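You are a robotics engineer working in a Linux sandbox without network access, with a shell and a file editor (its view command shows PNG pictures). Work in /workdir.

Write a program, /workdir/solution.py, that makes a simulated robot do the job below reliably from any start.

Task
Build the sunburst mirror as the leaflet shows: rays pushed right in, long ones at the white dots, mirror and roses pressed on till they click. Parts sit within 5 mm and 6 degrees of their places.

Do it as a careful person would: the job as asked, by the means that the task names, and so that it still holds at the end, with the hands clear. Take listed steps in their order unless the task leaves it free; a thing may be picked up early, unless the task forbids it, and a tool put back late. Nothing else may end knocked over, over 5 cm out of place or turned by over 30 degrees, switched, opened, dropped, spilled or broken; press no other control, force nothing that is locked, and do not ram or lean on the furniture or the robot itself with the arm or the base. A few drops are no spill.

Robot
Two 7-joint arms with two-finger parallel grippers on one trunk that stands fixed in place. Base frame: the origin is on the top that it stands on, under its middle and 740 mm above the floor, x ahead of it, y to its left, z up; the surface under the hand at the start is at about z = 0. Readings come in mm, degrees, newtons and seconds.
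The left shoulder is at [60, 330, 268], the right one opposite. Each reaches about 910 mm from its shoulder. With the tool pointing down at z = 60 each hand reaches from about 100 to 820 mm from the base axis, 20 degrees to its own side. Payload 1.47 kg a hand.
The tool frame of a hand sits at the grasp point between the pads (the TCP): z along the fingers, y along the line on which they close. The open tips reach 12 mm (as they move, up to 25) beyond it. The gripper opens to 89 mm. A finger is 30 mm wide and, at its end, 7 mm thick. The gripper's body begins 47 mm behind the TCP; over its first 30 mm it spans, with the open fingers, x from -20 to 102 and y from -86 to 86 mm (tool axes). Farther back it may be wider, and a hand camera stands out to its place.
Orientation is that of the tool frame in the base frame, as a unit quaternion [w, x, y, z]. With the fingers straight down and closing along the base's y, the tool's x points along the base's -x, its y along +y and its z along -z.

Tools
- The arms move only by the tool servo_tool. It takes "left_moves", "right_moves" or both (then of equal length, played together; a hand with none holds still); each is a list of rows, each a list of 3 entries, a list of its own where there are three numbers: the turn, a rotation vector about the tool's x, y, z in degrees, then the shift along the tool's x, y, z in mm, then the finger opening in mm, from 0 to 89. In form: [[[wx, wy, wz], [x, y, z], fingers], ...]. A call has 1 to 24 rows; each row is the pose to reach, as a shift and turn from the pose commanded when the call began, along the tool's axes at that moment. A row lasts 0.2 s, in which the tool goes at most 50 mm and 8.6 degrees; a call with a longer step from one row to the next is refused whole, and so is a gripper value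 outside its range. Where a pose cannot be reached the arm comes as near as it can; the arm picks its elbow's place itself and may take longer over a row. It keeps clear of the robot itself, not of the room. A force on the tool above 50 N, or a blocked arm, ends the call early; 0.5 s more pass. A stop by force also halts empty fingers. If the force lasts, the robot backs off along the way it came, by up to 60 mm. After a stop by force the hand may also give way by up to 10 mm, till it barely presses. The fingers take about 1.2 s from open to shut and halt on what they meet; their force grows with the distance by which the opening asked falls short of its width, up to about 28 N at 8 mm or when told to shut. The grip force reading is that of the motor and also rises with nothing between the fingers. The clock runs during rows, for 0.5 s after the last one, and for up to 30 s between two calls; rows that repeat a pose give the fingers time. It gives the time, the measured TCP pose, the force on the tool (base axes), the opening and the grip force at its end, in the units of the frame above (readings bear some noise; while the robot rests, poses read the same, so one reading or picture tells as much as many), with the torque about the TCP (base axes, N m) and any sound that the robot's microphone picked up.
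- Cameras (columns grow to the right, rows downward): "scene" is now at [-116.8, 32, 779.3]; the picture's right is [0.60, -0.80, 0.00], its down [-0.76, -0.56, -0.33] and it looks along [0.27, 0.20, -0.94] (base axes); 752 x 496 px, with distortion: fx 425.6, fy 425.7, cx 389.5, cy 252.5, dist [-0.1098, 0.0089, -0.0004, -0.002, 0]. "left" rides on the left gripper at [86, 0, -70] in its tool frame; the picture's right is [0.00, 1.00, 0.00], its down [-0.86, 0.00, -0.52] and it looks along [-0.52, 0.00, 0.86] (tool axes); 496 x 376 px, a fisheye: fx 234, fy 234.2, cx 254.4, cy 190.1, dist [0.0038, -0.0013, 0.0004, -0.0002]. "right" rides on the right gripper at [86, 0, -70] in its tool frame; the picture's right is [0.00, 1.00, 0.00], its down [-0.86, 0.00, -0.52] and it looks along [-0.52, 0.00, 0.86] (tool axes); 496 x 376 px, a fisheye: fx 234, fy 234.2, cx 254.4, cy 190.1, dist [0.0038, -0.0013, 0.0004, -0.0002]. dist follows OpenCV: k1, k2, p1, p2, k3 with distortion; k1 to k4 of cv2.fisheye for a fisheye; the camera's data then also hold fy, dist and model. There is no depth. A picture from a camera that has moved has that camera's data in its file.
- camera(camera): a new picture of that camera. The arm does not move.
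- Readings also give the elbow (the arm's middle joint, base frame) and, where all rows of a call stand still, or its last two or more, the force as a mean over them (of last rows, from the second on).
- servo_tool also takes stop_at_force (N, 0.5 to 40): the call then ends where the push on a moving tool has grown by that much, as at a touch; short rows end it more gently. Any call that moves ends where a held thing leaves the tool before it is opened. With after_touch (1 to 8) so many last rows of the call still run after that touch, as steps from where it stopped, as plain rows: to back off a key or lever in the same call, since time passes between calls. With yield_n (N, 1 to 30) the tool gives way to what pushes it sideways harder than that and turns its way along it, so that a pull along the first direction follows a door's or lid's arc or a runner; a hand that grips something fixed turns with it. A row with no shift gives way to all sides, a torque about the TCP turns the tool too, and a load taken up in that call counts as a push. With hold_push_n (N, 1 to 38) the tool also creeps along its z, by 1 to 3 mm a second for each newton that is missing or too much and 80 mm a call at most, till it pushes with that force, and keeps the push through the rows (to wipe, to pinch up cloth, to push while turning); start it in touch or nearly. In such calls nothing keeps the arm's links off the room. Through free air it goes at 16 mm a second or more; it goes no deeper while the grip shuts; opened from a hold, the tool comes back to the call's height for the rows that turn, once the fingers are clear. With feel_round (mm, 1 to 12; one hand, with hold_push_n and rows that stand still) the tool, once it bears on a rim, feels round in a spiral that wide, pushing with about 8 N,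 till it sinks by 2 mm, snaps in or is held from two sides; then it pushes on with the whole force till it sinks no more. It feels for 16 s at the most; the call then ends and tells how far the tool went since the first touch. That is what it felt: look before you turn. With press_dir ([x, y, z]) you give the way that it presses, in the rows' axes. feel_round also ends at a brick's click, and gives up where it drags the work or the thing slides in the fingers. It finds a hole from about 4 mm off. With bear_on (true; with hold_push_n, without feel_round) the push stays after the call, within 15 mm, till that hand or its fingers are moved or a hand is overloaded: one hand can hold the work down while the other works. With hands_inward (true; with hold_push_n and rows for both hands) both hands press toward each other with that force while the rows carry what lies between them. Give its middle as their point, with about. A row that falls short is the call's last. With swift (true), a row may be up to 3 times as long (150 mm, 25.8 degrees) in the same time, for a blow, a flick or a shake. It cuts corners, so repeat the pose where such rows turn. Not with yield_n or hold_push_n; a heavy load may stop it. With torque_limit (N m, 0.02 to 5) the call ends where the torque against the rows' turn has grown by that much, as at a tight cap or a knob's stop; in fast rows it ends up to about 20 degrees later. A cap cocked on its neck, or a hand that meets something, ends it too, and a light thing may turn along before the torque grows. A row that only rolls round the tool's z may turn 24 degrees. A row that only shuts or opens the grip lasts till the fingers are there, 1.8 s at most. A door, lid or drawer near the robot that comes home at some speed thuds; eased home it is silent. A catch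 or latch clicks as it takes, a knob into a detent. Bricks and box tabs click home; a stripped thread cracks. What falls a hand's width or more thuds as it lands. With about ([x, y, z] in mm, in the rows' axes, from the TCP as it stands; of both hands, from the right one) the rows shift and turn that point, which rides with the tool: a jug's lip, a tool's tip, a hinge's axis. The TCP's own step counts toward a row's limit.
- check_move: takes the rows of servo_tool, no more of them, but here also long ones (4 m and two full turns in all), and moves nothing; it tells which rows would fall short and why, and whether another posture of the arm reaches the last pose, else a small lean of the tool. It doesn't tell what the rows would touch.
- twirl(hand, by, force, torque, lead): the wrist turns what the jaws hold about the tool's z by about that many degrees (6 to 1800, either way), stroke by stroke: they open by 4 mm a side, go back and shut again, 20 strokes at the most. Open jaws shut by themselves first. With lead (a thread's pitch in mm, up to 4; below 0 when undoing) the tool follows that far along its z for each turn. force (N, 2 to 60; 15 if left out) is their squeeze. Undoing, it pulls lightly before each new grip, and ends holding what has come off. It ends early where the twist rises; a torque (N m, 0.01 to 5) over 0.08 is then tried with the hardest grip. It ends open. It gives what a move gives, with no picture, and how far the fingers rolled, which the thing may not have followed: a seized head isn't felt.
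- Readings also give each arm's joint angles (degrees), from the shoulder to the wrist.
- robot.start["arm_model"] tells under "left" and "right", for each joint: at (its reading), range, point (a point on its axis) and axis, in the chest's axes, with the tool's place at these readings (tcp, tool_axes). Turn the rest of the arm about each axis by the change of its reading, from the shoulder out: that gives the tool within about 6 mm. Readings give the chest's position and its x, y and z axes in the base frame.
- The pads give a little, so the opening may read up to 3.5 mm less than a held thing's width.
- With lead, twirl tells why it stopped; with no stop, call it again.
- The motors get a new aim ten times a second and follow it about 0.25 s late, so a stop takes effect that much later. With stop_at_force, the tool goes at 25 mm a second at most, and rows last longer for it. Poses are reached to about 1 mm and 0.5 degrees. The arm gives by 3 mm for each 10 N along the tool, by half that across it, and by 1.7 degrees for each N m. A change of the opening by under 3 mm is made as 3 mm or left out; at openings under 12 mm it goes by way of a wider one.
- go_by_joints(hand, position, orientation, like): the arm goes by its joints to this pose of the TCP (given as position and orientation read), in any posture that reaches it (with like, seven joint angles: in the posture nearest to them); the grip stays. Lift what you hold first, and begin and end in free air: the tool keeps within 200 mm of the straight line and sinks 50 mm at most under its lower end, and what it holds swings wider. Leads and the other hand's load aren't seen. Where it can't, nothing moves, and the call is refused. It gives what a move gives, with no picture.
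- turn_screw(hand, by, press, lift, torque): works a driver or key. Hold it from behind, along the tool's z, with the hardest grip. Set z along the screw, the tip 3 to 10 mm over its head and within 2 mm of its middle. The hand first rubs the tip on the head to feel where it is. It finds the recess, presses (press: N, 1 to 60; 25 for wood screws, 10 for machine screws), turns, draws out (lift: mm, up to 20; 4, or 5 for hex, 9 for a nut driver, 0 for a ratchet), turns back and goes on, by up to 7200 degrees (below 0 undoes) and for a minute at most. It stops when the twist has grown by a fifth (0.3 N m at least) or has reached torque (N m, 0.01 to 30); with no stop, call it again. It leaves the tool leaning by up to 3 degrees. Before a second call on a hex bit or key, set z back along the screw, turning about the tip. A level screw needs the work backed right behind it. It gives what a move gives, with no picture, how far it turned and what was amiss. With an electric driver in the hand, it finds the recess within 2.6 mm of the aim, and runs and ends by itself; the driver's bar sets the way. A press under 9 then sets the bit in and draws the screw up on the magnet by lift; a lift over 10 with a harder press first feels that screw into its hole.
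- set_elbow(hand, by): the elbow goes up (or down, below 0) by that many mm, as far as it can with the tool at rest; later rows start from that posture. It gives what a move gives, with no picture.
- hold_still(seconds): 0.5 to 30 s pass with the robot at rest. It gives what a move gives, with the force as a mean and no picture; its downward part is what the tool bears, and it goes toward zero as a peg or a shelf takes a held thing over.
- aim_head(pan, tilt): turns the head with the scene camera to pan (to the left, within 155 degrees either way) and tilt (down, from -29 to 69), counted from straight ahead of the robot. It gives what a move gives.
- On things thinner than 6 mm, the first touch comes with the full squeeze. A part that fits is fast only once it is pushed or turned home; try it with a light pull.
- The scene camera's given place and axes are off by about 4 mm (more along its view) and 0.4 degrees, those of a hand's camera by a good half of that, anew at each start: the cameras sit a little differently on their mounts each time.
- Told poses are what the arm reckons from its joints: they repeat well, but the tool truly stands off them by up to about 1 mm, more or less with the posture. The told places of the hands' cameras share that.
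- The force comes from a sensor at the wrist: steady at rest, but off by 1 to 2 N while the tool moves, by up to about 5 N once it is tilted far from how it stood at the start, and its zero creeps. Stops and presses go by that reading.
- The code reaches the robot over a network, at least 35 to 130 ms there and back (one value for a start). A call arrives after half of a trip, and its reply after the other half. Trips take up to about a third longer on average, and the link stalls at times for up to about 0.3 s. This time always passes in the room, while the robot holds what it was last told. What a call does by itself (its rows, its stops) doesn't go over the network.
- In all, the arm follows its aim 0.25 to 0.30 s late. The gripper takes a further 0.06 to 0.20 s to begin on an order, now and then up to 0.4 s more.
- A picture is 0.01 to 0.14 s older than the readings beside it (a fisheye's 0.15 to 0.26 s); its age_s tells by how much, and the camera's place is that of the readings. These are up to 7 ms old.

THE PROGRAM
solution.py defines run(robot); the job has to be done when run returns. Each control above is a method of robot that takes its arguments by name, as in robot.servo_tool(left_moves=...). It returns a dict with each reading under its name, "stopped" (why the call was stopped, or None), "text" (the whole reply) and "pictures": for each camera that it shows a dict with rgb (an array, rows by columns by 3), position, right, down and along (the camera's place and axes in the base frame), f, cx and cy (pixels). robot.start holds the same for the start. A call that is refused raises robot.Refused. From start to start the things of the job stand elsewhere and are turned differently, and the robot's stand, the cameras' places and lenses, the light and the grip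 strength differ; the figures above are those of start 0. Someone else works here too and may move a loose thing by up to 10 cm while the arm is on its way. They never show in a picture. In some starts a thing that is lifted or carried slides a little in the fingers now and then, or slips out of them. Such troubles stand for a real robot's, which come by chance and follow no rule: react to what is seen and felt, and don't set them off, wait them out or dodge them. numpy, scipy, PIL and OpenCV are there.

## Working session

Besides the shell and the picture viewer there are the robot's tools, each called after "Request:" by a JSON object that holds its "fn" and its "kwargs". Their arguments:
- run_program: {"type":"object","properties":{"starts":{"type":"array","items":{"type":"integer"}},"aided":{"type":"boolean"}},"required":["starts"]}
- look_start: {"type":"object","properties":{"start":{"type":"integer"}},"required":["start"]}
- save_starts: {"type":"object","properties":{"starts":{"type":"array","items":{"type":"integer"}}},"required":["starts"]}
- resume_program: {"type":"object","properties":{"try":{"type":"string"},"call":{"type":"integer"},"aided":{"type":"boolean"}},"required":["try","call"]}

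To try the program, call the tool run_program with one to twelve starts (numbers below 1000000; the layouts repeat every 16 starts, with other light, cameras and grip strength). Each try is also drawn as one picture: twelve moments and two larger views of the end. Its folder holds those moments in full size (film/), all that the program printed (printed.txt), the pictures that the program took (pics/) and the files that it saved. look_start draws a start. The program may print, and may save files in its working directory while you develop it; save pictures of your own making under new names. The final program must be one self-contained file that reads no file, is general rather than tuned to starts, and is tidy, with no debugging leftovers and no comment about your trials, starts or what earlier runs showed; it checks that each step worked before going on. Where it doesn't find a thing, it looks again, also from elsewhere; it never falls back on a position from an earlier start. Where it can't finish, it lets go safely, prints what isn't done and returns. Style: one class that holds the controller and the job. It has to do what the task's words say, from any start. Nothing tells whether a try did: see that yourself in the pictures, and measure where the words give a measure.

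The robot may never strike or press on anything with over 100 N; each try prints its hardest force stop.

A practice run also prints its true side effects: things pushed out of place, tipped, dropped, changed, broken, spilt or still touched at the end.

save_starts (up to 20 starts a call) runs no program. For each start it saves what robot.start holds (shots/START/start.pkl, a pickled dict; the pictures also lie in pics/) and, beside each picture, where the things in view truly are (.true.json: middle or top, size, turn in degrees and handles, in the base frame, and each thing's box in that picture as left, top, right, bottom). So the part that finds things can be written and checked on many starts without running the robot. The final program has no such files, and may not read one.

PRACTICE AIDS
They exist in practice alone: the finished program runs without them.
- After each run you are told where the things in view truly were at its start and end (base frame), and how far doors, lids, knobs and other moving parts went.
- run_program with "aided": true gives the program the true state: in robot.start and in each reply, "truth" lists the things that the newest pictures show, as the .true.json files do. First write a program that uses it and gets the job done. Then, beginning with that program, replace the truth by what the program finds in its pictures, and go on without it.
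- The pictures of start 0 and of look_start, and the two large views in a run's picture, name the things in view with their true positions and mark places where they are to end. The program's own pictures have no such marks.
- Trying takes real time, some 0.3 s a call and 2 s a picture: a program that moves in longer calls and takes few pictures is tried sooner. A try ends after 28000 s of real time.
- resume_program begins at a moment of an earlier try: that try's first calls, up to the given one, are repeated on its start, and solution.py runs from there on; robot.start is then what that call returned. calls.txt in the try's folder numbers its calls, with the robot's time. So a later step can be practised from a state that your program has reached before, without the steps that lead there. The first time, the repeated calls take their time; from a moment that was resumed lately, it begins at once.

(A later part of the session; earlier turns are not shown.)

```bash
cd /workdir; cat src/20_vision.py
```

```text
# ---------------------------------------------------------------- pictures

def ramp(values, none, full):
    return np.clip((values - none) / (full - none), 0, 1)


def blur(image, sigma):
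    return cv2.GaussianBlur(image.astype(np.float32), (0, 0), sigma)


def read_picture(picture):
    """A picture's camera, and maps from 0 to 1 of the kit's colours, judged against the table's."""
    left, _, right = np.linalg.svd(np.array([picture["right"], picture["down"], picture["along"]]).T)
    levels = np.log(blur(picture["rgb"], 0.7) + 8)
    light, red, blue = levels[..., 1], levels[..., 0] - levels[..., 1], levels[..., 2] - levels[..., 1]
    cloth = (red + blue > 0.2) & (np.abs(red - blue) < 0.2) & (light > 4)
    if cloth.sum() > 2000:
        red, blue = red - np.median(red[cloth]) + 0.14, blue - np.median(blue[cloth]) + 0.16
        light = light - np.median(light[cloth])
    else:
        light = light - 4.8
    neutral = ramp(red + blue, 0.2, 0.12) * ramp(blue, -0.3, -0.2)
    return Record(
        eye=np.array(picture["position"], float), axes=left @ right, fisheye=picture["model"] == "fisheye",
        focal=np.array([picture["f"], picture["fy"]]), middle=np.array([picture["cx"], picture["cy"]]),
        dist=np.array(picture["dist"], float), rgb=picture["rgb"], light=light,
        lit=(ndimage.minimum_filter(light, 5) > -2.1).astype(np.float32),
        table=ramp(red + blue, 0.13, 0.21) * ramp(red, 0.32, 0.26) * ramp(light, -1.5, -1.2),
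        yellow=-blue, gold=ramp(blue, -0.25, -0.5) * ramp(red, 0.02, 0.1),
        pink=ramp(red, 0.5, 0.66) * ramp(blue, -0.05, 0.05),
        rose=ramp(red, 0.22, 0.32) * ramp(red, 0.72, 0.62) * ramp(blue, -0.16, -0.06) * ramp(light, 0.2, 0),
        green=ramp(red, 0.04, -0.08) * ramp(blue, -0.08, -0.2),
        dark=neutral * ramp(light, 0.15, -0.1), white=neutral * ramp(light, 0.05, 0.35))


def project(view, points):
    """Pixels of points; far off the picture for those that the lens doesn't see."""
    x, y, z = np.moveaxis((points - view.eye) @ view.axes, -1, 0)
    k, off_axis = view.dist, np.hypot(x, y) + 1e-9
    angle = np.arctan2(off_axis, z)
    if view.fisheye:
        scale = angle * np.polyval([*k[3::-1], 1], angle ** 2) / off_axis
        u, v = x * scale, y * scale
    else:
        x, y = x / np.maximum(z, 1), y / np.maximum(z, 1)
        r2 = x * x + y * y
        scale = 1 + r2 * (k[0] + r2 * (k[1] + r2 * k[4]))
        u = x * scale + 2 * k[2] * x * y + k[3] * (r2 + 2 * x * x)
        v = y * scale + 2 * k[3] * x * y + k[2] * (r2 + 2 * y * y)
    pixels = np.stack([u, v], -1) * view.focal + view.middle
    return np.where((angle < (1.05 if view.fisheye else 0.9))[..., None], pixels, -999.0)


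def sample(view, image, points):
    """An image's values where it shows these points, zero where it doesn't."""
    pixels = project(view, points)
    return ndimage.map_coordinates(image, [pixels[..., 1], pixels[..., 0]], order=1, output=np.float32)


def along_sight(view, point, z):
    """The point at height z that the camera sees in line with the given one."""
    return view.eye + (point - view.eye) * (z - view.eye[2]) / (point[2] - view.eye[2])


def level_grid(centre, half, step):
    """Points at the centre's height that cover a rectangle round it."""
    x, y = (np.arange(-(h // step), h // step + 1) * step for h in np.broadcast_to(half, 2))
    return centre + np.stack(np.meshgrid(x, y, [0.0], indexing="ij"), -1)[:, :, 0]


def peaks(score, grid, least, size, most=40):
    """The places of a score map's local maxima, the best first."""
    rows, columns = np.nonzero((score == ndimage.maximum_filter(score, size)) & (score > least))
    return [grid[rows[i], columns[i]] for i in np.argsort(-score[rows, columns])[:most]]


def ring_mean(image, step, inner, outer):
    distance = norm(level_grid(np.zeros(3), outer, step))
    kernel = ((distance >= inner) & (distance <= outer)).astype(np.float32)
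    return cv2.filter2D(image, -1, kernel / kernel.sum(), borderType=cv2.BORDER_CONSTANT)


def find_table(views):
    """The table's rectangle, with a map of where any camera saw its bare top. Near views set its edges."""
    grid = level_grid(np.array([100.0, 0, 0]), (800, 1300), 4.0)
    votes = np.array([sample(view, ndimage.grey_opening(view.table, 5), grid) for view in views])
    weights = np.array([sample(view, view.lit, grid) / norm(grid - view.eye) ** 4 for view in views])
    bare = votes.max(0) > 0.5
    labels, _ = ndimage.label(ndimage.binary_opening(bare, iterations=4))
    top = (labels == np.bincount(labels[labels > 0]).argmax()) & ((weights * (votes - 0.4)).sum(0) > 0)
    top = grid[ndimage.binary_opening(top, iterations=3)]
    yaw = wrap(cv2.minAreaRect(top[:, :2].astype(np.float32))[2], 90)
    low, high = np.percentile(top @ turn(2, yaw), [0.15, 99.85], axis=0)
    return Record(centre=turn(2, yaw) @ (low + high) / 2, half=(high - low)[:2] / 2, yaw=yaw,
                  grid=grid, bare=bare.astype(np.float32))


def bare_at(table, points):
    cells = (points - table.grid[0, 0])[..., :2] / 4.0
    return ndimage.map_coordinates(table.bare, np.moveaxis(cells, -1, 0), order=1)


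def find_leaflet(table):
    """The middle of the leaflet's front foot and the way to its back, from the table it covers."""
    half = LEAFLET.width / 2
    edge = [((0, side, 0), (1, 0, 0)) for side in np.linspace(25 - half, half - 25, 20)]
    edge += [((far, end * half, 0), (0, -end, 0)) for far in np.linspace(25, 125, 6) for end in (1, -1)]
    places, inward = np.array(edge).transpose(1, 0, 2)

    def best_fit(feet, yaws, gaps):
        gaps, fits = np.concatenate([gaps, np.negative(gaps)]), []
        for yaw in yaws:
            probes = (places + gaps[:, None, None] * inward) @ turn(2, yaw).T
            score = -2 * (bare_at(table, feet[:, None, None] + probes).mean(2) * np.sign(gaps)).mean(1)
            fits.append(Record(score=score.max(), foot=feet[score.argmax()], yaw=yaw))
        return max(fits, key=lambda fit: fit.score)

    covered = ring_mean((1 - table.bare) * (table_inset(table, table.grid) > 0), 4.0, 0, 90)
    middle = np.median(table.grid[covered > 0.95 * covered.max()], 0)
    back = turn(2, table.yaw)[:, table.half.argmin()]
    back = back * np.sign(back @ (middle - table.centre))
    rough = best_fit(level_grid(middle - back * LEAFLET.depth / 2, 140, 10.0).reshape(-1, 3),
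                     yaw_of(back) + np.arange(-40, 41, 4), [8, 16, 24])
    leaflet = best_fit(level_grid(rough.foot, 24, 2.0).reshape(-1, 3), rough.yaw + np.arange(-4, 4.1, 0.5), [2, 6])
    return Record(foot=leaflet.foot - 10 * heading(leaflet.yaw), yaw=leaflet.yaw, to_wall=back)


def find_tall_things(views, table, leaflet, slabs):
    """Middles and radii of other things on the table. Glass shows as table that is nowhere plain."""
    grid = table.grid[::2, ::2]
    standing = (table_inset(table, grid) > 50) & (leaflet_distance(leaflet, grid) > 110)
    standing &= slab_distance(slabs, grid) > 110
    for view in views:
        rough = blur(np.abs(blur(view.light, 0.8) - blur(view.light, 2.5)), 2)
        if (view.table > 0.5).sum() > 2000:
            plain = (view.table > 0.5) & (rough < 1.5 * np.median(rough[view.table > 0.5]) + 0.001)
            plain = ndimage.binary_erosion(plain, iterations=4).astype(np.float32)
            for z in (0, 20, 45, 70):
                standing &= sample(view, plain, grid + z * UP) < 0.5
    labels, count = ndimage.label(ndimage.binary_opening(standing))
    blobs = [grid[labels == label] for label in range(1, count + 1)]
    return [(blob.mean(0), np.clip(8 * np.sqrt(len(blob) / np.pi) + 15, 55, 90))
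            for blob in blobs if len(blob) >= 12]


def open_grid(view, scene, z):
    """Points over the table at height z, and which of them the view shows clear of the leaflet."""
    grid = level_grid(at_height(scene.table.centre, z), np.abs(turn(2, scene.table.yaw)[:2, :2]) @ scene.table.half + 60, 2.0)
    coarse = grid[::4, ::4]
    seen = (sample(view, view.lit, coarse) > 0.9) & (norm(coarse - view.eye) < 2.8 * view.focal[0])
    seen &= norm(coarse - view.eye) < 1.9 * (view.eye[2] - z)
    for height in np.arange(z, min(LEAFLET.height, view.eye[2]), 16):
        share = (height - z) / (view.eye[2] - z)
        seen &= leaflet_distance(scene.leaflet, coarse + share * (view.eye - coarse)) > 8
    return grid, seen.repeat(4, 0).repeat(4, 1)[:grid.shape[0], :grid.shape[1]]


def sighting(view, kind, at, score, **more):
    """A part as one view shows it; nearer views tell its place better."""
    return Record(kind=kind, at=at, score=score * (1 if view.fisheye else 0.4), weight=score / norm(at - view.eye) ** 2, **more)


def spot_rays(view, scene, kind):
    """Rays, each as its tip and the way to its head: a head's colour with a gold rod of the right length."""
    ray = RAYS[kind]
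    grid, seen = open_grid(view, scene, 15.0)
    colour = getattr(view, ray.colour)
    gold, ways = blur(view.gold, 0.6), heading(np.arange(0, 360, 1.5))[:, None]
    across = np.cross(ways, UP)
    rod = ways * np.linspace(ray.head_at - ray.rod + 6, ray.head_at - 10, 24)[:, None]
    beyond = ways * np.array([-28, -24, -20, -16, *(ray.head_at + np.array([14, 18, 22, 26]))])[:, None]
    heads = sample(view, colour, grid)
    found = []
    for head in peaks((ring_mean(heads, 2.0, 0, 7) - 0.7 * ring_mean(heads, 2.0, 14, 18)) * seen, grid, 0.25, 7):
        along = sample(view, gold, head + rod)
        beside = np.mean([sample(view, gold, head + rod + side * across) for side in (11, -11)], (0, 2))
        ends = sample(view, gold, head + beyond).reshape(-1, 2, 4).mean(2).max(1)
        fit = along.reshape(-1, 3, 8).mean(2).min(1) - beside - ends - sample(view, view.gold, head[None])
        if kind == "short":
            fit -= sample(view, view.pink, head + beyond).max(1)
        best = fit.argmax()
        if fit[best] > 0.35:
            near = np.clip(fit - 0.8 * fit[best], 0, None) * (ways[:, 0] @ ways[best, 0] > 0.98)
            way = heading(yaw_of(near @ ways[:, 0]))
            found.append(sighting(view, kind, head + ray.head_at * way, fit[best], axis=-way))
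    return found


def spot_roses(view, scene):
    grid, seen = open_grid(view, scene, 19.0)
    petals = sample(view, view.rose, grid)
    score = ring_mean(petals - 3 * sample(view, view.pink, grid), 2.0, 0, 16) - ring_mean(petals, 2.0, 24, 30)
    score *= seen & (table_inset(scene.table, grid) > 0)
    return [sighting(view, "rose", at_height(at, 0), 1.0, yaw=0.0) for at in peaks(score, grid, 0.4, 15)]


def spot_mirror(view, scene):
    """The mirror: a disc that hides the table, with gold on its rim and none inside."""
    grid, seen = open_grid(view, scene, 5.0)
    gold, table = sample(view, view.gold, grid), sample(view, view.table, grid)
    score = ring_mean(table, 2.0, 34, 40) - 2 * ring_mean(table, 2.0, 0, 29)
    score -= 3 * ring_mean(gold + sample(view, view.rose, grid), 2.0, 0, 18)
    score *= seen & (ring_mean(gold, 2.0, 23, 31) > 0.03) & (table_inset(scene.table, grid) > 0)
    return [sighting(view, "mirror", at_height(at, 0), 1.0, yaw=0.0) for at in peaks(score, grid, 0.55, 21)]


def spot_hub(view, scene):
    """The hub: a dark disc with six bright dots. Its yaw is that of a dot."""
    grid, seen = open_grid(view, scene, DOT_Z)
    light = sample(view, view.light, grid)
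    dark = sample(view, view.dark * view.lit, grid)
    dots = np.clip(blur(light, 1) - ndimage.grey_opening(blur(light, 1), 7), 0, 0.5) * 2
    dots = ndimage.maximum_filter(dots * (1 - ring_mean(sample(view, view.gold, grid), 2.0, 0, 5)), 2)
    likely = seen & (ring_mean(dark, 2.0, 34, 64) > 0.4) & (table_inset(scene.table, grid) > 0)
    cells = np.argwhere(likely & (ring_mean(sample(view, view.table, grid), 2.0, 34, 62) < 0.1))
    if not len(cells):
        return []
    yaws = np.arange(0, 360, 2.0)
    ring = cells[:, None] + 31 + np.rint(heading(yaws)[:, :2] * DOT_RING / 2).astype(int)
    round_ring = np.pad(dots, 31)[ring[..., 0], ring[..., 1]].reshape(-1, 6, 30)
    score = np.sort(round_ring, 1)[:, 1:4].mean(1) - round_ring.mean((1, 2))[:, None]
    cell, turned = np.unravel_index(score.argmax(), score.shape)
    if score[cell, turned] < 0.3:
        return []
    return [sighting(view, "hub", at_height(grid[tuple(cells[cell])], 0), score[cell, turned], yaw=yaws[turned])]


def spot(view, scene, kind):
    if kind in RAYS:
        return spot_rays(view, scene, kind)
    return {"hub": spot_hub, "mirror": spot_mirror, "rose": spot_roses}[kind](view, scene)


def merge_sightings(sightings):
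    """One record for each part, the best attested first."""
    parts = []
    for seen in sorted(sightings, key=lambda seen: -seen.weight):
        same = [part for part in parts if norm((middle_of(part) - middle_of(seen))[:2]) < 22]
        if same:
            same[0].score += seen.score
        else:
            parts.append(Record(**vars(seen)))
    return sorted(parts, key=lambda part: -part.score)


def find_dots(view, hub):
    """The white dots of a roughly known hub: their angles on the hub, and where they are seen."""
    angles, places = [], []
    for angle in range(0, 360, 60):
        grid = level_grid(hub.at + DOT_RING * heading(hub.yaw + angle) + DOT_Z * UP, 12, 0.4)
        light = np.exp(2.2 * sample(view, view.light, grid))
        contrast = ring_mean(light, 0.4, 0, 3.2) / (ring_mean(light, 0.4, 4.8, 6) + 1e-3)
        dot = grid.reshape(-1, 3)[(contrast * (norm(grid - grid.mean((0, 1))) < 5.5)).argmax()]
        for _ in range(3):
            distance = norm(grid - dot)
            bright, dim = np.median(light[distance < 2.5]), np.median(light[(distance > 5.5) & (distance < 7)])
            weight = ramp((light - dim) / max(bright - dim, 1e-3), 0.25, 0.55) * (distance < 5.6)
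            dot = np.tensordot(weight + 1e-9, grid, 2) / (weight + 1e-9).sum()
        spread = np.linalg.eigvalsh(np.cov((grid - dot).reshape(-1, 3)[:, :2].T, aweights=weight.ravel() + 1e-9))
        if bright > 1.8 * dim and 1.8 < spread[0] and spread[1] < min(8, 2.2 * spread[0]):
            angles.append(angle)
            places.append(dot)
    return np.array(angles, float), np.reshape(places, (-1, 3))


def measure_hub(view, scene, yaw_near):
    """The hub's exact place from its dots, or None. Its yaw is that of the dot nearest to the yaw given."""
    for hub in spot_hub(view, scene):
        angles, dots = find_dots(view, hub)
        while len(dots) >= 3:
            model = np.c_[np.ones(len(dots)), np.exp(1j * np.radians(angles))]
            centre, spoke = np.linalg.lstsq(model, dots @ (1, 1j, 0), rcond=None)[0]
            misfit = np.abs(model @ (centre, spoke) - dots @ (1, 1j, 0))
            if misfit.max() < min(2 * np.median(misfit) + 0.4, 2.0):
                yaw = yaw_near + wrap(np.angle(spoke, deg=True) - yaw_near, 60)
                return Record(kind="hub", at=np.array([centre.real, centre.imag, 0]), yaw=yaw, pixels=project(view, dots),
                              angles=angles + np.angle(spoke, deg=True) - yaw, scale=abs(spoke) / DOT_RING, misfit=misfit.max())
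            angles, dots = angles[misfit < misfit.max()], dots[misfit < misfit.max()]
    return None


def peg_angles(view, hub):
    """The angles on the hub of the three dots at which the roses' pegs stand."""
    pegs = hub.at + PEG_RING * heading(hub.yaw + np.arange(0, 360, 60)) + (PEG_TOP - 2) * UP
    wood = np.maximum(ramp(view.yellow, 0, 0.3), view.rose)
    seen = sample(view, wood, pegs[:, None, None] + level_grid(np.zeros(3), 2, 1.0)).mean((1, 2))
    return range(60 if np.median(seen[1::2]) > np.median(seen[::2]) else 0, 360, 120)


def remount(view, mount):
    """The view with its camera shifted (mm) and turned (degrees) along the camera's own axes."""
    return Record(**{**vars(view), "eye": view.eye + view.axes @ mount[:3],
                     "axes": view.axes @ Rotation.from_rotvec(mount[3:], degrees=True).as_matrix()})


def fit_mount(views, hubs):
    """How a hand's camera truly sits: the shift and turn under which all its views of the hub agree."""
    def misfit(guess):
        errors = [guess[:3] / (2.5, 2.5, 5), guess[3:6] / 0.3, guess[9:] / 0.3]
        for view, hub, wobble in zip(views, hubs, guess[9:].reshape(-1, 3)):
            dots = at_height(guess[6:8], DOT_Z) + wobble + DOT_RING * heading(guess[8] + hub.angles)
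            errors.append((project(remount(view, guess[:6]), dots) - hub.pixels).ravel() / 0.3)
        return np.concatenate(errors)

    start = np.concatenate([np.zeros(6), hubs[0].at[:2], [hubs[0].yaw], np.zeros(3 * len(views))])
    return least_squares(misfit, start, loss="soft_l1", f_scale=2.0).x[:6]


def falling_edge(stations, values, level):
    """Where the values first sink below the level, or None if they start there or never do."""
    first = np.argmax(values < level)
    if first == 0:
        return None
    return np.interp(level, values[[first, first - 1]], stations[[first, first - 1]])


def rod_end(view, start, way, reach):
    """How far from a point on a gold rod its gold ends in the given direction, or None."""
    stations = np.arange(0, reach, 0.25)
    across = np.cross(way, start - view.eye)
    line = start + stations[:, None] * way
    tint = np.mean([sample(view, view.yellow, line + side * across / norm(across)) for side in (-1.5, 0, 1.5)], 0)
    rod = np.median(tint[:24])
    end = falling_edge(stations, tint, 0.6 * rod) if rod > 0.3 else None
    if end is None or end > reach - 4:
        return None
    beyond = np.median(tint[(stations > end + 1.5) & (stations < end + 4)])
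    near = stations > end - 3
    return falling_edge(stations[near], tint[near], (rod + beyond) / 2) or end


def centre_on_rod(view, part, first):
    """The ray moved sideways onto the gold of its rod from that far along it on, or None."""
    stations, sides = np.arange(first, RAYS[part.kind].rod - 5, 2.0), np.arange(-11, 11.1, 0.5)
    for _ in range(2):
        across = heading(yaw_of(part.axis) + 90)
        gold = sample(view, view.gold, part.at + stations[:, None, None] * part.axis + sides[:, None] * across)
        middle = gold @ sides / (gold.sum(1) + 1e-6)
        stray = (gold * (np.abs(sides - middle[:, None]) > 6.5)).sum(1)
        clean = (gold.sum(1) > 7) & (stray < 0.12 * gold.sum(1))
        if clean.sum() < 0.3 * len(stations):
            return None
        offset, slope = least_squares(lambda line: line[0] + line[1] * stations[clean] - middle[clean],
                                      [0, 0], loss="soft_l1", f_scale=0.3).x
        axis = part.axis + slope * across
        part = Record(kind=part.kind, at=part.at + offset * across, axis=axis / norm(axis))
    return part


def tip_shift(view, part):
    """How much farther along its axis the ray's tip is seen than it should be, or None."""
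    end = rod_end(view, part.at + 20 * part.axis, -part.axis, 44)
    sight = part.at - view.eye
    end_face = ROD_RADIUS * abs(sight @ part.axis) / norm(np.cross(sight, part.axis))
    return None if end is None else 20 - end + end_face


def head_shift(view, part):
    """How much farther along its axis the ray's head is seen than it should be, or None."""
    ray = RAYS[part.kind]
    head = part.at + ray.head_at * part.axis
    if part.kind == "short":
        end = rod_end(view, part.at + (ray.rod - 20) * part.axis, part.axis, 54)
        lean = (view.eye - head) @ part.axis / norm(view.eye - head)
        lean = lean / np.sqrt(1 - lean ** 2)
        hidden = ray.head_radius * np.hypot(1, lean) if lean > 0.58 else 6.9 + ROD_RADIUS * lean
        return None if end is None else ray.rod - 20 + end + hidden - ray.head_at
    grid = head + level_grid(np.zeros(3), (44, 12), 0.5) @ turn(2, yaw_of(part.axis)).T
    pink = sample(view, view.pink, grid)
    return (np.tensordot(pink, grid, 2) / pink.sum() - head) @ part.axis if pink.sum() / 4 > 150 else None


def measure_ray(view, seen):
    """A loose ray's exact place. Its seeming length tells a rack's height from the table's."""
    ray, seen = RAYS[seen.kind], centre_on_rod(view, seen, 10)
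    shifts = (tip_shift(view, seen), head_shift(view, seen)) if seen else [None]
    if None in shifts:
        return None
    ends = seen.at + shifts[0] * seen.axis, seen.at + (ray.head_at + shifts[1]) * seen.axis
    lies = []
    for heights in ((RACK_Z, RACK_Z), (ROD_RADIUS, ray.head_radius)):
        tip, head = (along_sight(view, end, z) for end, z in zip(ends, heights))
        lies.append(Record(kind=seen.kind, at=tip, axis=(head - tip) / norm(head - tip),
                           misfit=norm(head - tip) - ray.head_at))
    return min(lies, key=lambda lie: abs(lie.misfit))


def measure_round(view, seen):
    """The exact place of the mirror or a rose: the middle of its outline."""
    image, z, reach = (1 - view.table, 5.0, 35) if seen.kind == "mirror" else (view.rose, 20.0, 23)
    centre = seen.at + z * UP
    for _ in range(4):
        grid = level_grid(centre, reach, 0.5)
        weight = sample(view, image, grid) * (norm(grid - centre) < reach) + 1e-9
        centre = np.tensordot(weight, grid, 2) / weight.sum()
    return Record(kind=seen.kind, at=centre - z * UP, yaw=0.0)


def find_racks(table, rays):
    """For each kind of ray that lies side by side, the rails of its rack as slabs."""
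    rails = {}
    for kind, shape in RAYS.items():
        own = [ray for ray in rays if ray.kind == kind]
        rows = [[other for other in own if other.axis @ ray.axis > 0.99 and abs((other.at - ray.at) @ ray.axis) < 22
                 and norm(other.at - ray.at) < 5.5 * RACK_PITCH] for ray in own]
        row = max(rows, key=len, default=[])
        if len(row) < 3:
            continue
        axis = heading(yaw_of(np.mean([ray.axis for ray in row], 0)))
        across = np.cross(UP, axis)
        places = np.array([ray.at @ across for ray in row])
        gaps = 5 - round(np.ptp(places) / RACK_PITCH)
        start = axis * np.median([ray.at @ axis for ray in row]) + across * (places.min() + places.max()) / 2
        lines = start + np.multiply.outer(shape.rails, axis)[:, None] + np.linspace(-114, 114, 40)[:, None] * across
        lines = min((lines + (gap - gaps / 2) * RACK_PITCH * across for gap in range(max(gaps, 0) + 1)),
                    key=lambda moved: bare_at(table, moved).mean())
        rails[kind] = [(line[0, :2], line[-1, :2], 7.0, RACK_Z) for line in lines]
        rails[kind] += [(*lines[:, end, :2], 7.0, 6.0) for end in (0, -1)]
    return rails


def in_clear_view(view, point):
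    """Whether a hand's camera sees the point steeply from above, well clear of the fingers."""
    right, down, along = (point - view.eye) @ view.axes / norm(point - view.eye)
    return -0.9 < down / along < 0.12 and abs(right) < 0.6 and (view.eye - point)[2] > 0.82 * norm(view.eye - point)


def measure_gap(view, seat):
    """How far the ray at this seat stands out; zero for a mirror or rose on its peg; None for no part."""
    if seat.kind == "rose":
        return 0.0 if sample(view, view.rose, level_grid(seat.at + 20 * UP, 9, 1.0)).mean() > 0.5 else None
    if seat.kind == "mirror":
        return 0.0 if sample(view, view.gold, seat.at + 9 * UP + 26.5 * heading(np.arange(360))).mean() > 0.4 else None
    ray = RAYS[seat.kind]
    lying = Record(kind=seat.kind, at=seat.at, axis=seat.axis + (ray.head_radius - HOLE_Z) / ray.head_at * UP)
    lying = centre_on_rod(view, lying, HOLE_DEPTH + 10)
    return head_shift(view, lying) if lying and norm(lying.at - seat.at) < 4 else None
```

```bash
cd /workdir; sed -n 1,440p src/30_class.py
```

```text
class SunburstBuilder:
    """The controller and the job. A step that doesn't work raises RuntimeError and is tried anew."""

    def __init__(self, robot):
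        self.robot = robot
        self.state = dict(robot.start)
        self.random = np.random.default_rng(1)
        self.opening = dict.fromkeys(HANDS, 89.0)
        self.aim = {hand: self.position(hand) for hand in HANDS}
        self.mounts = {}
        self.uncalibrated = list(HANDS)
        self.stages_begun = [STAGES[0]]
        self.scene = None
        self.hub = None
        self.site = None
        self.loose = []
        self.held = None
        self.clicked = False
        self.places = [Record(kind=kind, angle=angle, filled=False, home=False, gap=0.0)
                       for kind, angles in (("long", range(0, 360, 60)), ("short", range(30, 360, 60)),
                                            ("mirror", [0]), ("rose", range(0, 360, 120))) for angle in angles]

    # ------------------------------------------------------------ readings and plain moves

    def drive(self, hand, aim, control, /, **arguments):
        """Runs a control that takes a tool to aim and keeps its readings. Tells whether it ended at a touch."""
        self.state = getattr(self.robot, control)(**arguments)
        stopped, short = bool(self.state["stopped"]), "out of reach" in self.state["text"]
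        self.aim[hand] = self.position(hand) if stopped or short else aim
        heard = [line for line in self.state["text"].splitlines() if line.startswith("heard")]
        self.clicked |= any("snap" in line or "click" in line for line in heard)
        if self.held and not self.grips(self.held.hand):
            kind, self.held = self.held.part.kind, None
            raise RuntimeError(f"a part ({kind}) slipped out of the fingers")
        if stopped and "stop_at_force" not in arguments or short and norm(self.position(hand) - aim) > 3:
            raise RuntimeError(f"the {hand} arm did not get there")
        return stopped

    def position(self, hand):
        return np.array(self.state[f"{hand}_position"], float)

    def axes(self, hand):
        return Rotation.from_quat(np.roll(self.state[f"{hand}_orientation"], -1)).as_matrix()

    def joints(self, hand):
        return np.array(self.state[f"{hand}_joint angles"], float)

    def width(self, hand):
        return self.state[f"{hand}_grip_width"]

    def force(self, hand):
        return np.array(self.state.get(f"{hand}_mean force", self.state[f"{hand}_ft_force"]), float)

    def grips(self, hand):
        return self.width(hand) > 3 and self.state[f"{hand}_grip_force"] > 3

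    def move(self, hand, *points, axes=None, pace=25.0, rest=0, **options):
        """Takes the tool straight through these points, at most pace mm a row, and rests for some rows."""
        start, start_axes = self.aim[hand], self.axes(hand)
        twist = Rotation.from_matrix(start_axes.T @ (start_axes if axes is None else axes)).as_rotvec(degrees=True)
        legs = list(zip([start, *points], points))
        pace = max(pace, sum(norm(end - begin) for begin, end in legs) / (24 - rest - len(legs)))
        track = [point for begin, end in legs
                 for point in np.linspace(begin, end, int(max(norm(end - begin) / pace, norm(twist) / 8)) + 2)[1:]]
        rows = [[(twist * (i + 1) / len(track)).tolist(), ((point - start) @ start_axes).tolist(), self.opening[hand]]
                for i, point in enumerate(track)]
        return self.drive(hand, points[-1], "servo_tool", **{f"{hand}_moves": rows + rows[-1:] * rest}, **options)

    def feel(self, hand, point):
        """Takes the tool gently to a point close by and gives the force on it at rest."""
        self.move(hand, point, pace=3, rest=3)
        return self.force(hand)

    def set_fingers(self, hand, opening):
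        if opening != self.opening[hand]:
            self.opening[hand] = float(opening)
            self.move(hand, self.aim[hand])

    def look(self, camera):
        view = read_picture(self.robot.camera(camera=camera)["pictures"][camera])
        return remount(view, self.mounts.get(camera, np.zeros(6)))

    # ------------------------------------------------------------ what stands where

    def seated(self, place, hub=None):
        """The part that belongs at this place of the hub, as it sits there."""
        hub = hub or self.hub
        way = heading(hub.yaw + place.angle)
        if place.kind in RAYS:
            return Record(kind=place.kind, at=hub.at + HOLE_BOTTOM * way + HOLE_Z * UP, axis=way)
        return Record(kind=place.kind, at=hub.at + PEG_RING * way * (place.kind == "rose") + HUB_TOP * UP,
                      yaw=hub.yaw + place.angle)

    def fitted(self):
        return [self.seated(place) for place in self.places if place.filled]

    def fixed_slabs(self):
        feet = [(np.zeros(2), np.zeros(2), 52.0, 40.0)]
        for base in SHOULDER.values():
            feet += [(base[:2], base[:2], 64.0, 14.0), (base[:2], base[:2] - (75, 0), 24.0, 70.0)]
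        return sum(self.scene.racks.values(), feet)

    def slabs(self, without=None):
        """Outlines of all that stands low on the table."""
        parts = [self.hub, *self.loose, *self.fitted()]
        slabs = [slab for part in parts if part is not without for slab in outline(part)]
        if without is not self.hub:
            pegs = self.hub.at + PEG_RING * heading(self.hub.yaw + np.arange(0, 360, 60))
            slabs += [(peg[:2], peg[:2], 3.0, PEG_TOP) for peg in pegs]
        return slabs + self.fixed_slabs()

    def free_room(self, slabs):
        """A function that tells how far points on the table are from these slabs and all tall things."""
        table = self.scene.table
        grid = table.grid[::2, ::2]
        tall = [(at[:2], at[:2], radius + 25, 0) for at, radius in self.scene.tall]
        room = np.min([slab_distance(slabs + tall, grid), leaflet_distance(self.scene.leaflet, grid), self.to_wall(grid)], 0)
        return lambda points: ndimage.map_coordinates(room, np.moveaxis((points - grid[0, 0])[..., :2] / 8, -1, 0), order=1)

    def to_wall(self, points):
        return self.scene.table.half.min() - (points - self.scene.table.centre) @ self.scene.leaflet.to_wall

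    def clearances(self, hand, joints, balls, other_joints=PARKED):
        """For each posture, the mm to spare toward the arm itself, other tall things, leaflet, wall and ground."""
        other = HANDS[hand == "left"]
        other_balls = arm_balls(other, 89)
        things = [ball for capsule in MAST_CAPSULES for ball in capsule_balls(*capsule)]
        things += [ball for at, radius in self.scene.tall for ball in capsule_balls(at, at + 170 * UP, radius)]
        things += [(*at_height(SHOULDER[hand] - (70, 0, 0), 40), 30)]
        things = np.vstack([things, np.c_[place_balls(other, other_joints, other_balls)[0], other_balls.radius + 22]])
        centres = place_balls(hand, joints, balls)
        near, far, moving = balls.link <= 3, balls.link >= 4, balls.link >= 1
        apart = balls.link[far] - balls.link[near, None]
        needed = balls.radius[near, None] + (balls.radius + balls.own_gap)[far]
        needed = needed + 21 * ((apart == 3) & (balls.link[far] == 4)) - 1000 * (apart < 3) - 1000 * ((apart == 3) & (balls.link[far] > 4))
        own = (all_distances(centres[:, near], centres[:, far]) - needed).min((1, 2))
        centres, size, arm = centres[:, moving], (balls.radius + balls.gap)[moving], balls.gap[moving] > 10
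        ground = np.interp(table_inset(self.scene.table, centres), [-260, -110], [300, 25])
        return np.stack([own, ((all_distances(centres, things[:, :3]) - things[:, 3]).min(2) - size).min(1),
                         (leaflet_distance(self.scene.leaflet, centres) - size).min(1),
                         (self.to_wall(centres) - size).min(1), 3 * (centres[..., 2] - size - ground)[:, arm].min(1),
                         2 * joint_room(np.atleast_2d(joints))], 1)

    # ------------------------------------------------------------ planning and travelling

    def plan_reach(self, hand, path, axes, balls, side=None):
        """The best posture at the path's end from which the tool can move all along the path, or None."""
        joints = inverse_kinematics(hand, path[0], axes)
        spare = np.full((len(joints), 6), 1000.0)
        for i, point in enumerate(path):
            if not len(joints):
                return None
            if i:
                joints = follow(hand, follow(hand, joints, (path[i - 1] + point) / 2, axes), point, axes)
            spare = np.minimum(spare, self.clearances(hand, joints, balls))
            cost = 30 * np.exp(-np.maximum(spare, 0) / 16).sum(1) + 0.03 * np.abs(joints[:, [2, 4]]).sum(1)
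            cost += 0.015 * np.abs(joints - self.joints(hand)).sum(1) + 20 * (joints[:, 5] < 0)
            good = (spare.min(1) > 0) & (np.abs(joints[:, 5]) > 10) & (side is None or wrist_side(joints) == side)
            keep = [k for k in np.argsort(cost) if good[k]][:12]
            joints, spare, cost = joints[keep], spare[keep], cost[keep]
        if not len(joints):
            return None
        return Record(hand=hand, joints=joints[0], cost=cost[0], path=path, axes=axes, balls=balls)

    def plan_grasp(self, hand, part, style, slabs, hub=None):
        """A plan to take a part or to put it there; with a hub, to fit it after a look at that hub."""
        pose = grasp_pose(part, style)
        if pose is None:
            return None
        position, axes = pose
        opening = KIT[part.kind].width + 10 if hub else KIT[part.kind].opening
        gap = finger_gap(slabs, position, axes, opening)
        if gap < 1:
            return None
        path = [position, position + 12 * UP - 62 * axes[:, 2]]
        if hub:
            out = position + LANE * part.axis if part.kind in RAYS else position
            sight = axes @ (-0.26, 0, 0.97)
            eye = hub.at + HUB_TOP * UP + sight * (position[2] + 135) / sight[2]
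            path = [position, out, out + 76 * UP, eye - axes @ CAMERA_AT]
        load = part_balls(part)
        load[:, :3] = (load[:, :3] - position) @ axes
        balls = arm_balls(hand, opening if hub else max(opening, 44), load)
        plan = self.plan_reach(hand, path, axes, balls, 0 if hub else None)
        if plan:
            plan.style, plan.cost = style, plan.cost + style.cost + 25 * np.exp(-gap / 3)
        return plan

    def plan_grasps(self, part, slabs, hands=HANDS, hub=None, plain=True):
        """The best plan for each hand and family of grasps that is worth having."""
        plans = {}
        for hand in hands:
            for style in grasp_styles(part.kind):
                key = hand, style.family if plain else None
                if (style.plain or not plain) and (key not in plans or style.cost + 8 < plans[key].cost):
                    plan = self.plan_grasp(hand, part, style, slabs, hub)
                    if plan and (key not in plans or plan.cost < plans[key].cost):
                        plans[key] = plan
        return plans

    def plan_push(self, seat, gap):
        """The best plan to push a ray that stands out by this gap into its seat, or None."""
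        end = at_height(seat.at + (RAYS[seat.kind].length + FINGER_BACK - OVERSHOOT) * seat.axis, FINGER_TIP + 2.5)
        path = [end, end + (gap + 5) * seat.axis, end + (gap + 5) * seat.axis + 80 * UP]
        plans = [self.plan_reach(hand, path, tool_down(yaw_of(seat.axis) + spin), arm_balls(hand, 0), 0)
                 for hand in HANDS for spin in (90, -90)]
        return min(filter(None, plans), default=None,
                   key=lambda plan: plan.cost + 0.03 * norm(self.position(plan.hand) - end))

    def plan_route(self, hand, goal, direct):
        """Postures that lead to the goal with all clear between them, a load kept low and over the table."""
        start, other = self.joints(hand), self.joints(HANDS[hand == "left"])
        load = self.held.balls if self.held and self.held.hand == hand else ()
        balls = arm_balls(hand, max(self.width(hand), self.opening[hand]), load)

        def spare(joints, ceiling):
            centres = place_balls(hand, joints, balls)
            limits = [(centres[..., 2] - balls.radius)[:, balls.link == 6].min(1) - SAFE_Z + 15]
            if len(load):
                middle = centres[:, -len(load):].mean(1)
                limits += [ceiling - middle[:, 2], table_inset(self.scene.table, middle) / 3,
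                           2 * (joints[:, 5] * np.sign(start[5]) - 6)]
            return np.column_stack([self.clearances(hand, joints, balls, other), *limits])

        for spread, margin, ceiling in ((0, 15, 170), (20, 15, 170), (40, 15, 220), (60, 8, 400), (80, 2, 900), (80, 0, 900)):
            ends = spare(np.array([start, goal]), ceiling)

            def clear(joints):
                away = np.abs(joints[:, None] - [start, goal]).max(2)
                wanted = np.minimum(margin, (ends - 3 + 0.15 * away[..., None]).min(1))
                return (spare(joints, ceiling) >= wanted).all(1)

            nodes = np.array([start, goal])
            if spread:
                vias = start + self.random.uniform(-0.1, 1.1, (900, 1)) * (goal - start) + self.random.normal(0, spread, (900, 7))
                vias[::3] = np.where(self.random.random((300, 7)) < 0.5, start, goal) + self.random.normal(0, spread / 4, (300, 7))
                origins, frames = forward_kinematics(hand, vias[:600])
                level = np.c_[origins[:, -1, :2], self.random.uniform(115, min(ceiling, 450), 600)]
                vias[:600] = follow(hand, vias[:600], level, tool_down(yaw_of(frames[:, -1, :, 0])))
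                nodes = np.vstack([nodes, self.random.permutation(vias[clear(vias)])[:160]])
            lengths = norm(nodes[:, None] - nodes) + 30
            lengths[0, 1] = lengths[1, 0] = lengths[0, 1] if direct else np.inf
            checked = set()
            for _ in range(700):
                before = dijkstra(lengths, indices=1, return_predecessors=True)[1]
                route = [0]
                while route[-1] != 1 and before[0] >= 0:
                    route.append(before[route[-1]])
                if len(route) == 1:
                    break
                for a, b in (leg for leg in zip(route, route[1:]) if leg not in checked):
                    if not clear(np.linspace(nodes[a], nodes[b], int(lengths[a, b] / 4))).all():
                        lengths[a, b] = lengths[b, a] = np.inf
                        break
                    checked.add((a, b))
                else:
                    return nodes[route[1:]]
        raise RuntimeError(f"the {hand} arm has no clear way")

    def swing(self, hand, goal):
        """Turns the joints straight to the goal, in pieces short enough for go_by_joints."""
        start = self.joints(hand)
        origins, frames = forward_kinematics(hand, np.linspace(start, goal, 15))
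        track = origins[:, -1]
        if segment_distance(track, track[0], track[-1]).max() > 120 or track[:, 2].min() < track[[0, -1], 2].min() - 30:
            self.swing(hand, (start + goal) / 2)
            self.swing(hand, goal)
        else:
            self.drive(hand, track[-1], "go_by_joints", hand=hand, position=track[-1].tolist(), like=goal.tolist(),
                       orientation=np.roll(Rotation.from_matrix(frames[-1, -1]).as_quat(), 1).tolist())

    def travel(self, hand, goal):
        """Brings an arm into a posture, after the other has made room; by a detour if a way is refused."""
        other = HANDS[hand == "left"]
        if goal is not PARKED and norm(self.position(other) - forward_kinematics(other, PARKED)[0][0, -1]) > 10:
            self.travel(other, PARKED)
        for attempt in range(5):
            try:
                for via in self.plan_route(hand, goal, direct=not attempt):
                    self.swing(hand, via)
                return
            except self.robot.Refused:
                continue
        raise RuntimeError(f"all ways of the {hand} arm were refused")

    def view_from_above(self, target, height, hands, yaw, sight):
        """A hand's picture from that height, with the target along sight in the tool's axes; or None."""
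        plans = []
        for lean in (0, 20, 40):
            for hand in hands:
                outward = turn(2, yaw_of(target - SHOULDER[hand]))
                for spin in range(-180, 180, 30):
                    axes = outward @ turn(1, -lean) @ outward.T @ tool_down(yaw + spin)
                    eye = target + axes @ sight * height / min(axes[2] @ sight, -0.7)
                    plan = self.plan_reach(hand, [eye - axes @ CAMERA_AT], axes, arm_balls(hand, 89))
                    if plan and plan.path[0][2] > SAFE_Z + 45 and axes[2] @ sight < -0.65:
                        plan.cost += 0.3 * abs(spin)
                        plans.append(plan)
            if plans:
                plan = min(plans, key=lambda plan: plan.cost)
                self.travel(plan.hand, plan.joints)
                self.set_fingers(plan.hand, 89)
                return self.look(plan.hand)
        return None

    # ------------------------------------------------------------ finding things

    def survey(self):
        """Pictures of the whole table from both hands, held high, and from the head; each time from elsewhere."""
        views, offset = [], self.random.uniform(-42, 0) if self.scene else 0
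        go = self.travel if self.scene else self.swing
        for hand in HANDS:
            for azimuth in np.array([30, -17, -64, -111]) + offset:
                posture = np.array([azimuth, *SURVEYING])
                if not self.scene or self.clearances(hand, posture, arm_balls(hand, 89)).min() > 30:
                    go(hand, posture)
                    self.set_fingers(hand, 89)
                    views.append(self.look(hand))
            go(hand, PARKED)
        for pan in (-75, 0, 75):
            self.robot.aim_head(pan=pan + wrap(2 * offset, 84), tilt=68)
            views.append(self.look("scene"))
        return views

    def explore(self):
        """Finds the parts; the first time also the table, the leaflet, the racks and whatever else stands about."""
        for hand in () if self.scene else HANDS:
            azimuth = yaw_of(self.position(hand) - SHOULDER[hand]) * JOINT_SIGN[hand][0]
            self.move(hand, at_height(self.position(hand), 400), pace=40)
            self.swing(hand, np.array([azimuth, *SURVEYING]))
        views = self.survey()
        if not self.scene:
            table = find_table(views)
            self.scene = Record(table=table, leaflet=find_leaflet(table), racks={}, tall=[])
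        hubs = self.search(views, "hub", 1)
        if not hubs:
            raise RuntimeError("the hub was not found")
        if self.hub:
            hubs[0].yaw = self.hub.yaw + wrap(hubs[0].yaw - self.hub.yaw, 60)
        self.hub = hubs[0]
        self.inspect([place for place in self.places if place.filled])
        self.loose = [part for kind in STAGES for part in self.search(
            views, kind, sum(place.kind == kind and not place.filled for place in self.places))]
        if not self.site:
            self.scene.racks = find_racks(self.scene.table, self.loose)
            self.scene.tall = find_tall_things(views, self.scene.table, self.scene.leaflet, self.slabs())
            self.site = self.choose_site()

    def search(self, views, kind, count):
        """So many loose parts of a kind. While any is missing, more views are added from elsewhere."""
        while True:
            parts = merge_sightings([seen for view in views[:count * len(views)] for seen in spot(view, self.scene, kind)
                                     if not any(self.is_fitted(view, seen, place) for place in self.places)])
            if len(parts) >= count or len(views) > 30:
                return parts[:count]
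            views += self.survey()

    def is_fitted(self, view, seen, place):
        """Whether a sighting is of the part that sits at this place of the hub."""
        if not place.filled or place.kind != seen.kind:
            return False
        part = self.seated(place)
        if seen.kind in RAYS:
            return seen.axis @ part.axis > 0.98 and norm((seen.at - part.at - place.gap * part.axis)[:2]) < 24
        return norm((along_sight(view, part.at + 19 * UP, 19) - seen.at)[:2]) < 24

    def calibrate(self, hand):
        """Finds how this hand's camera sits on its mount, from views all round the hub."""
        views, hubs = [], []
        for yaw, height, aside in ((-135, 170, 0.0), (-45, 260, 0.3), (45, 170, 0.0), (135, 260, -0.3), (135, 170, 0.3)):
            view = self.view_from_above(self.hub.at + HUB_TOP * UP, height, [hand], yaw_of(self.hub.at - SHOULDER[hand]) + yaw, (-0.4, aside, 0.92))
            hub = view and measure_hub(view, self.scene, self.hub.yaw)
            if hub:
                if hubs and norm(hub.at - hubs[0].at) > 15:
                    raise RuntimeError("the hub has moved")
                views.append(view)
                hubs.append(hub)
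        self.uncalibrated.remove(hand)
        if len(views) >= 3:
            self.mounts[hand] = fit_mount(views, hubs)
            self.see_hub(remount(views[-1], self.mounts[hand]))

    def see_hub(self, view):
        """Takes the hub's exact place from a view, and tells how far its rim has moved."""
        hub = measure_hub(view, self.scene, self.hub.yaw)
        if not hub:
            raise RuntimeError("the hub is not where it was")
        moved = norm(hub.at - self.hub.at) + abs(np.radians(hub.yaw - self.hub.yaw)) * HUB_RADIUS
        self.hub.at, self.hub.yaw = hub.at, hub.yaw
        return moved

    def see_part(self, view, part):
        """Takes a loose part's exact place from a view, and tells how far it has moved."""
        if part is self.hub:
            return self.see_hub(view)
        seen = min(spot(view, self.scene, part.kind), key=lambda seen: norm(middle_of(seen) - middle_of(part)), default=None)
        if seen and norm((middle_of(seen) - middle_of(part))[:2]) < 24:
            seen = measure_ray(view, seen) if part.kind in RAYS else measure_round(view, seen)
            if seen:
                moved = max(norm(seen.at - part.at), norm(middle_of(seen) - middle_of(part)))
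                vars(part).update(vars(seen))
                return moved
        raise RuntimeError(f"a part ({part.kind}) is not where it was")

    # ------------------------------------------------------------ choosing where to work

    def to_tall_things(self, points):
        """The level distance from all that stands higher than a carried part."""
        posts = [*self.scene.tall, *((at, 50) for at in SHOULDER.values())]
        things = [(at[:2], at[:2], radius, 0) for at, radius in posts] + [(np.array([-75, 0]), np.array([60, 0]), 30, 0)]
        return np.min([leaflet_distance(self.scene.leaflet, points + SAFE_Z * UP), self.to_wall(points),
                       slab_distance(things, points)], 0)

    def awkwardness(self, hand, points):
        """A quick guess at the cost of working at these points with the fingers down."""
        reach = norm((points - SHOULDER[hand])[..., :2])
        return (np.interp(reach, [150, 200, 260, 620, 720, 780], [120, 25, 0, 0, 30, 200])
                + np.interp(self.to_tall_things(points), [30, 70, 140], [200, 25, 0]))

    def working_ground(self):
        """The slabs that have to be free round the hub's site."""
        seats = [self.seated(place, self.site) for place in self.places if place.kind in RAYS]
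        return outline(self.site) + [slab for seat in seats for slab in lane(seat)]

    def guess_sites(self, room, yaw):
        """All places where the star fits on the table at this turn, each with a quick guess at its cost."""
        table = self.scene.table
        at = table.grid[::2, ::2].reshape(-1, 3)
        at = at[(room(at) > HUB_RADIUS) & (table_inset(table, at) > 150)]

        def spare(slabs):
            return np.min([room(at + at_height(point, 0)) - radius for start, end, radius, _ in slabs
                           for point in np.linspace(start, end, int(norm(end - start) / 15) + 1)], 0)

        tightest, grounds, efforts = np.inf, [], []
        for place in self.places[:12]:
            seat, ray = self.seated(place, Record(at=np.zeros(3), yaw=yaw)), RAYS[place.kind]
            grip, head, behind = (at + seat.at + far * seat.axis for far in (ray.grip_at + 14, ray.head_at, ray.length + 20))
```

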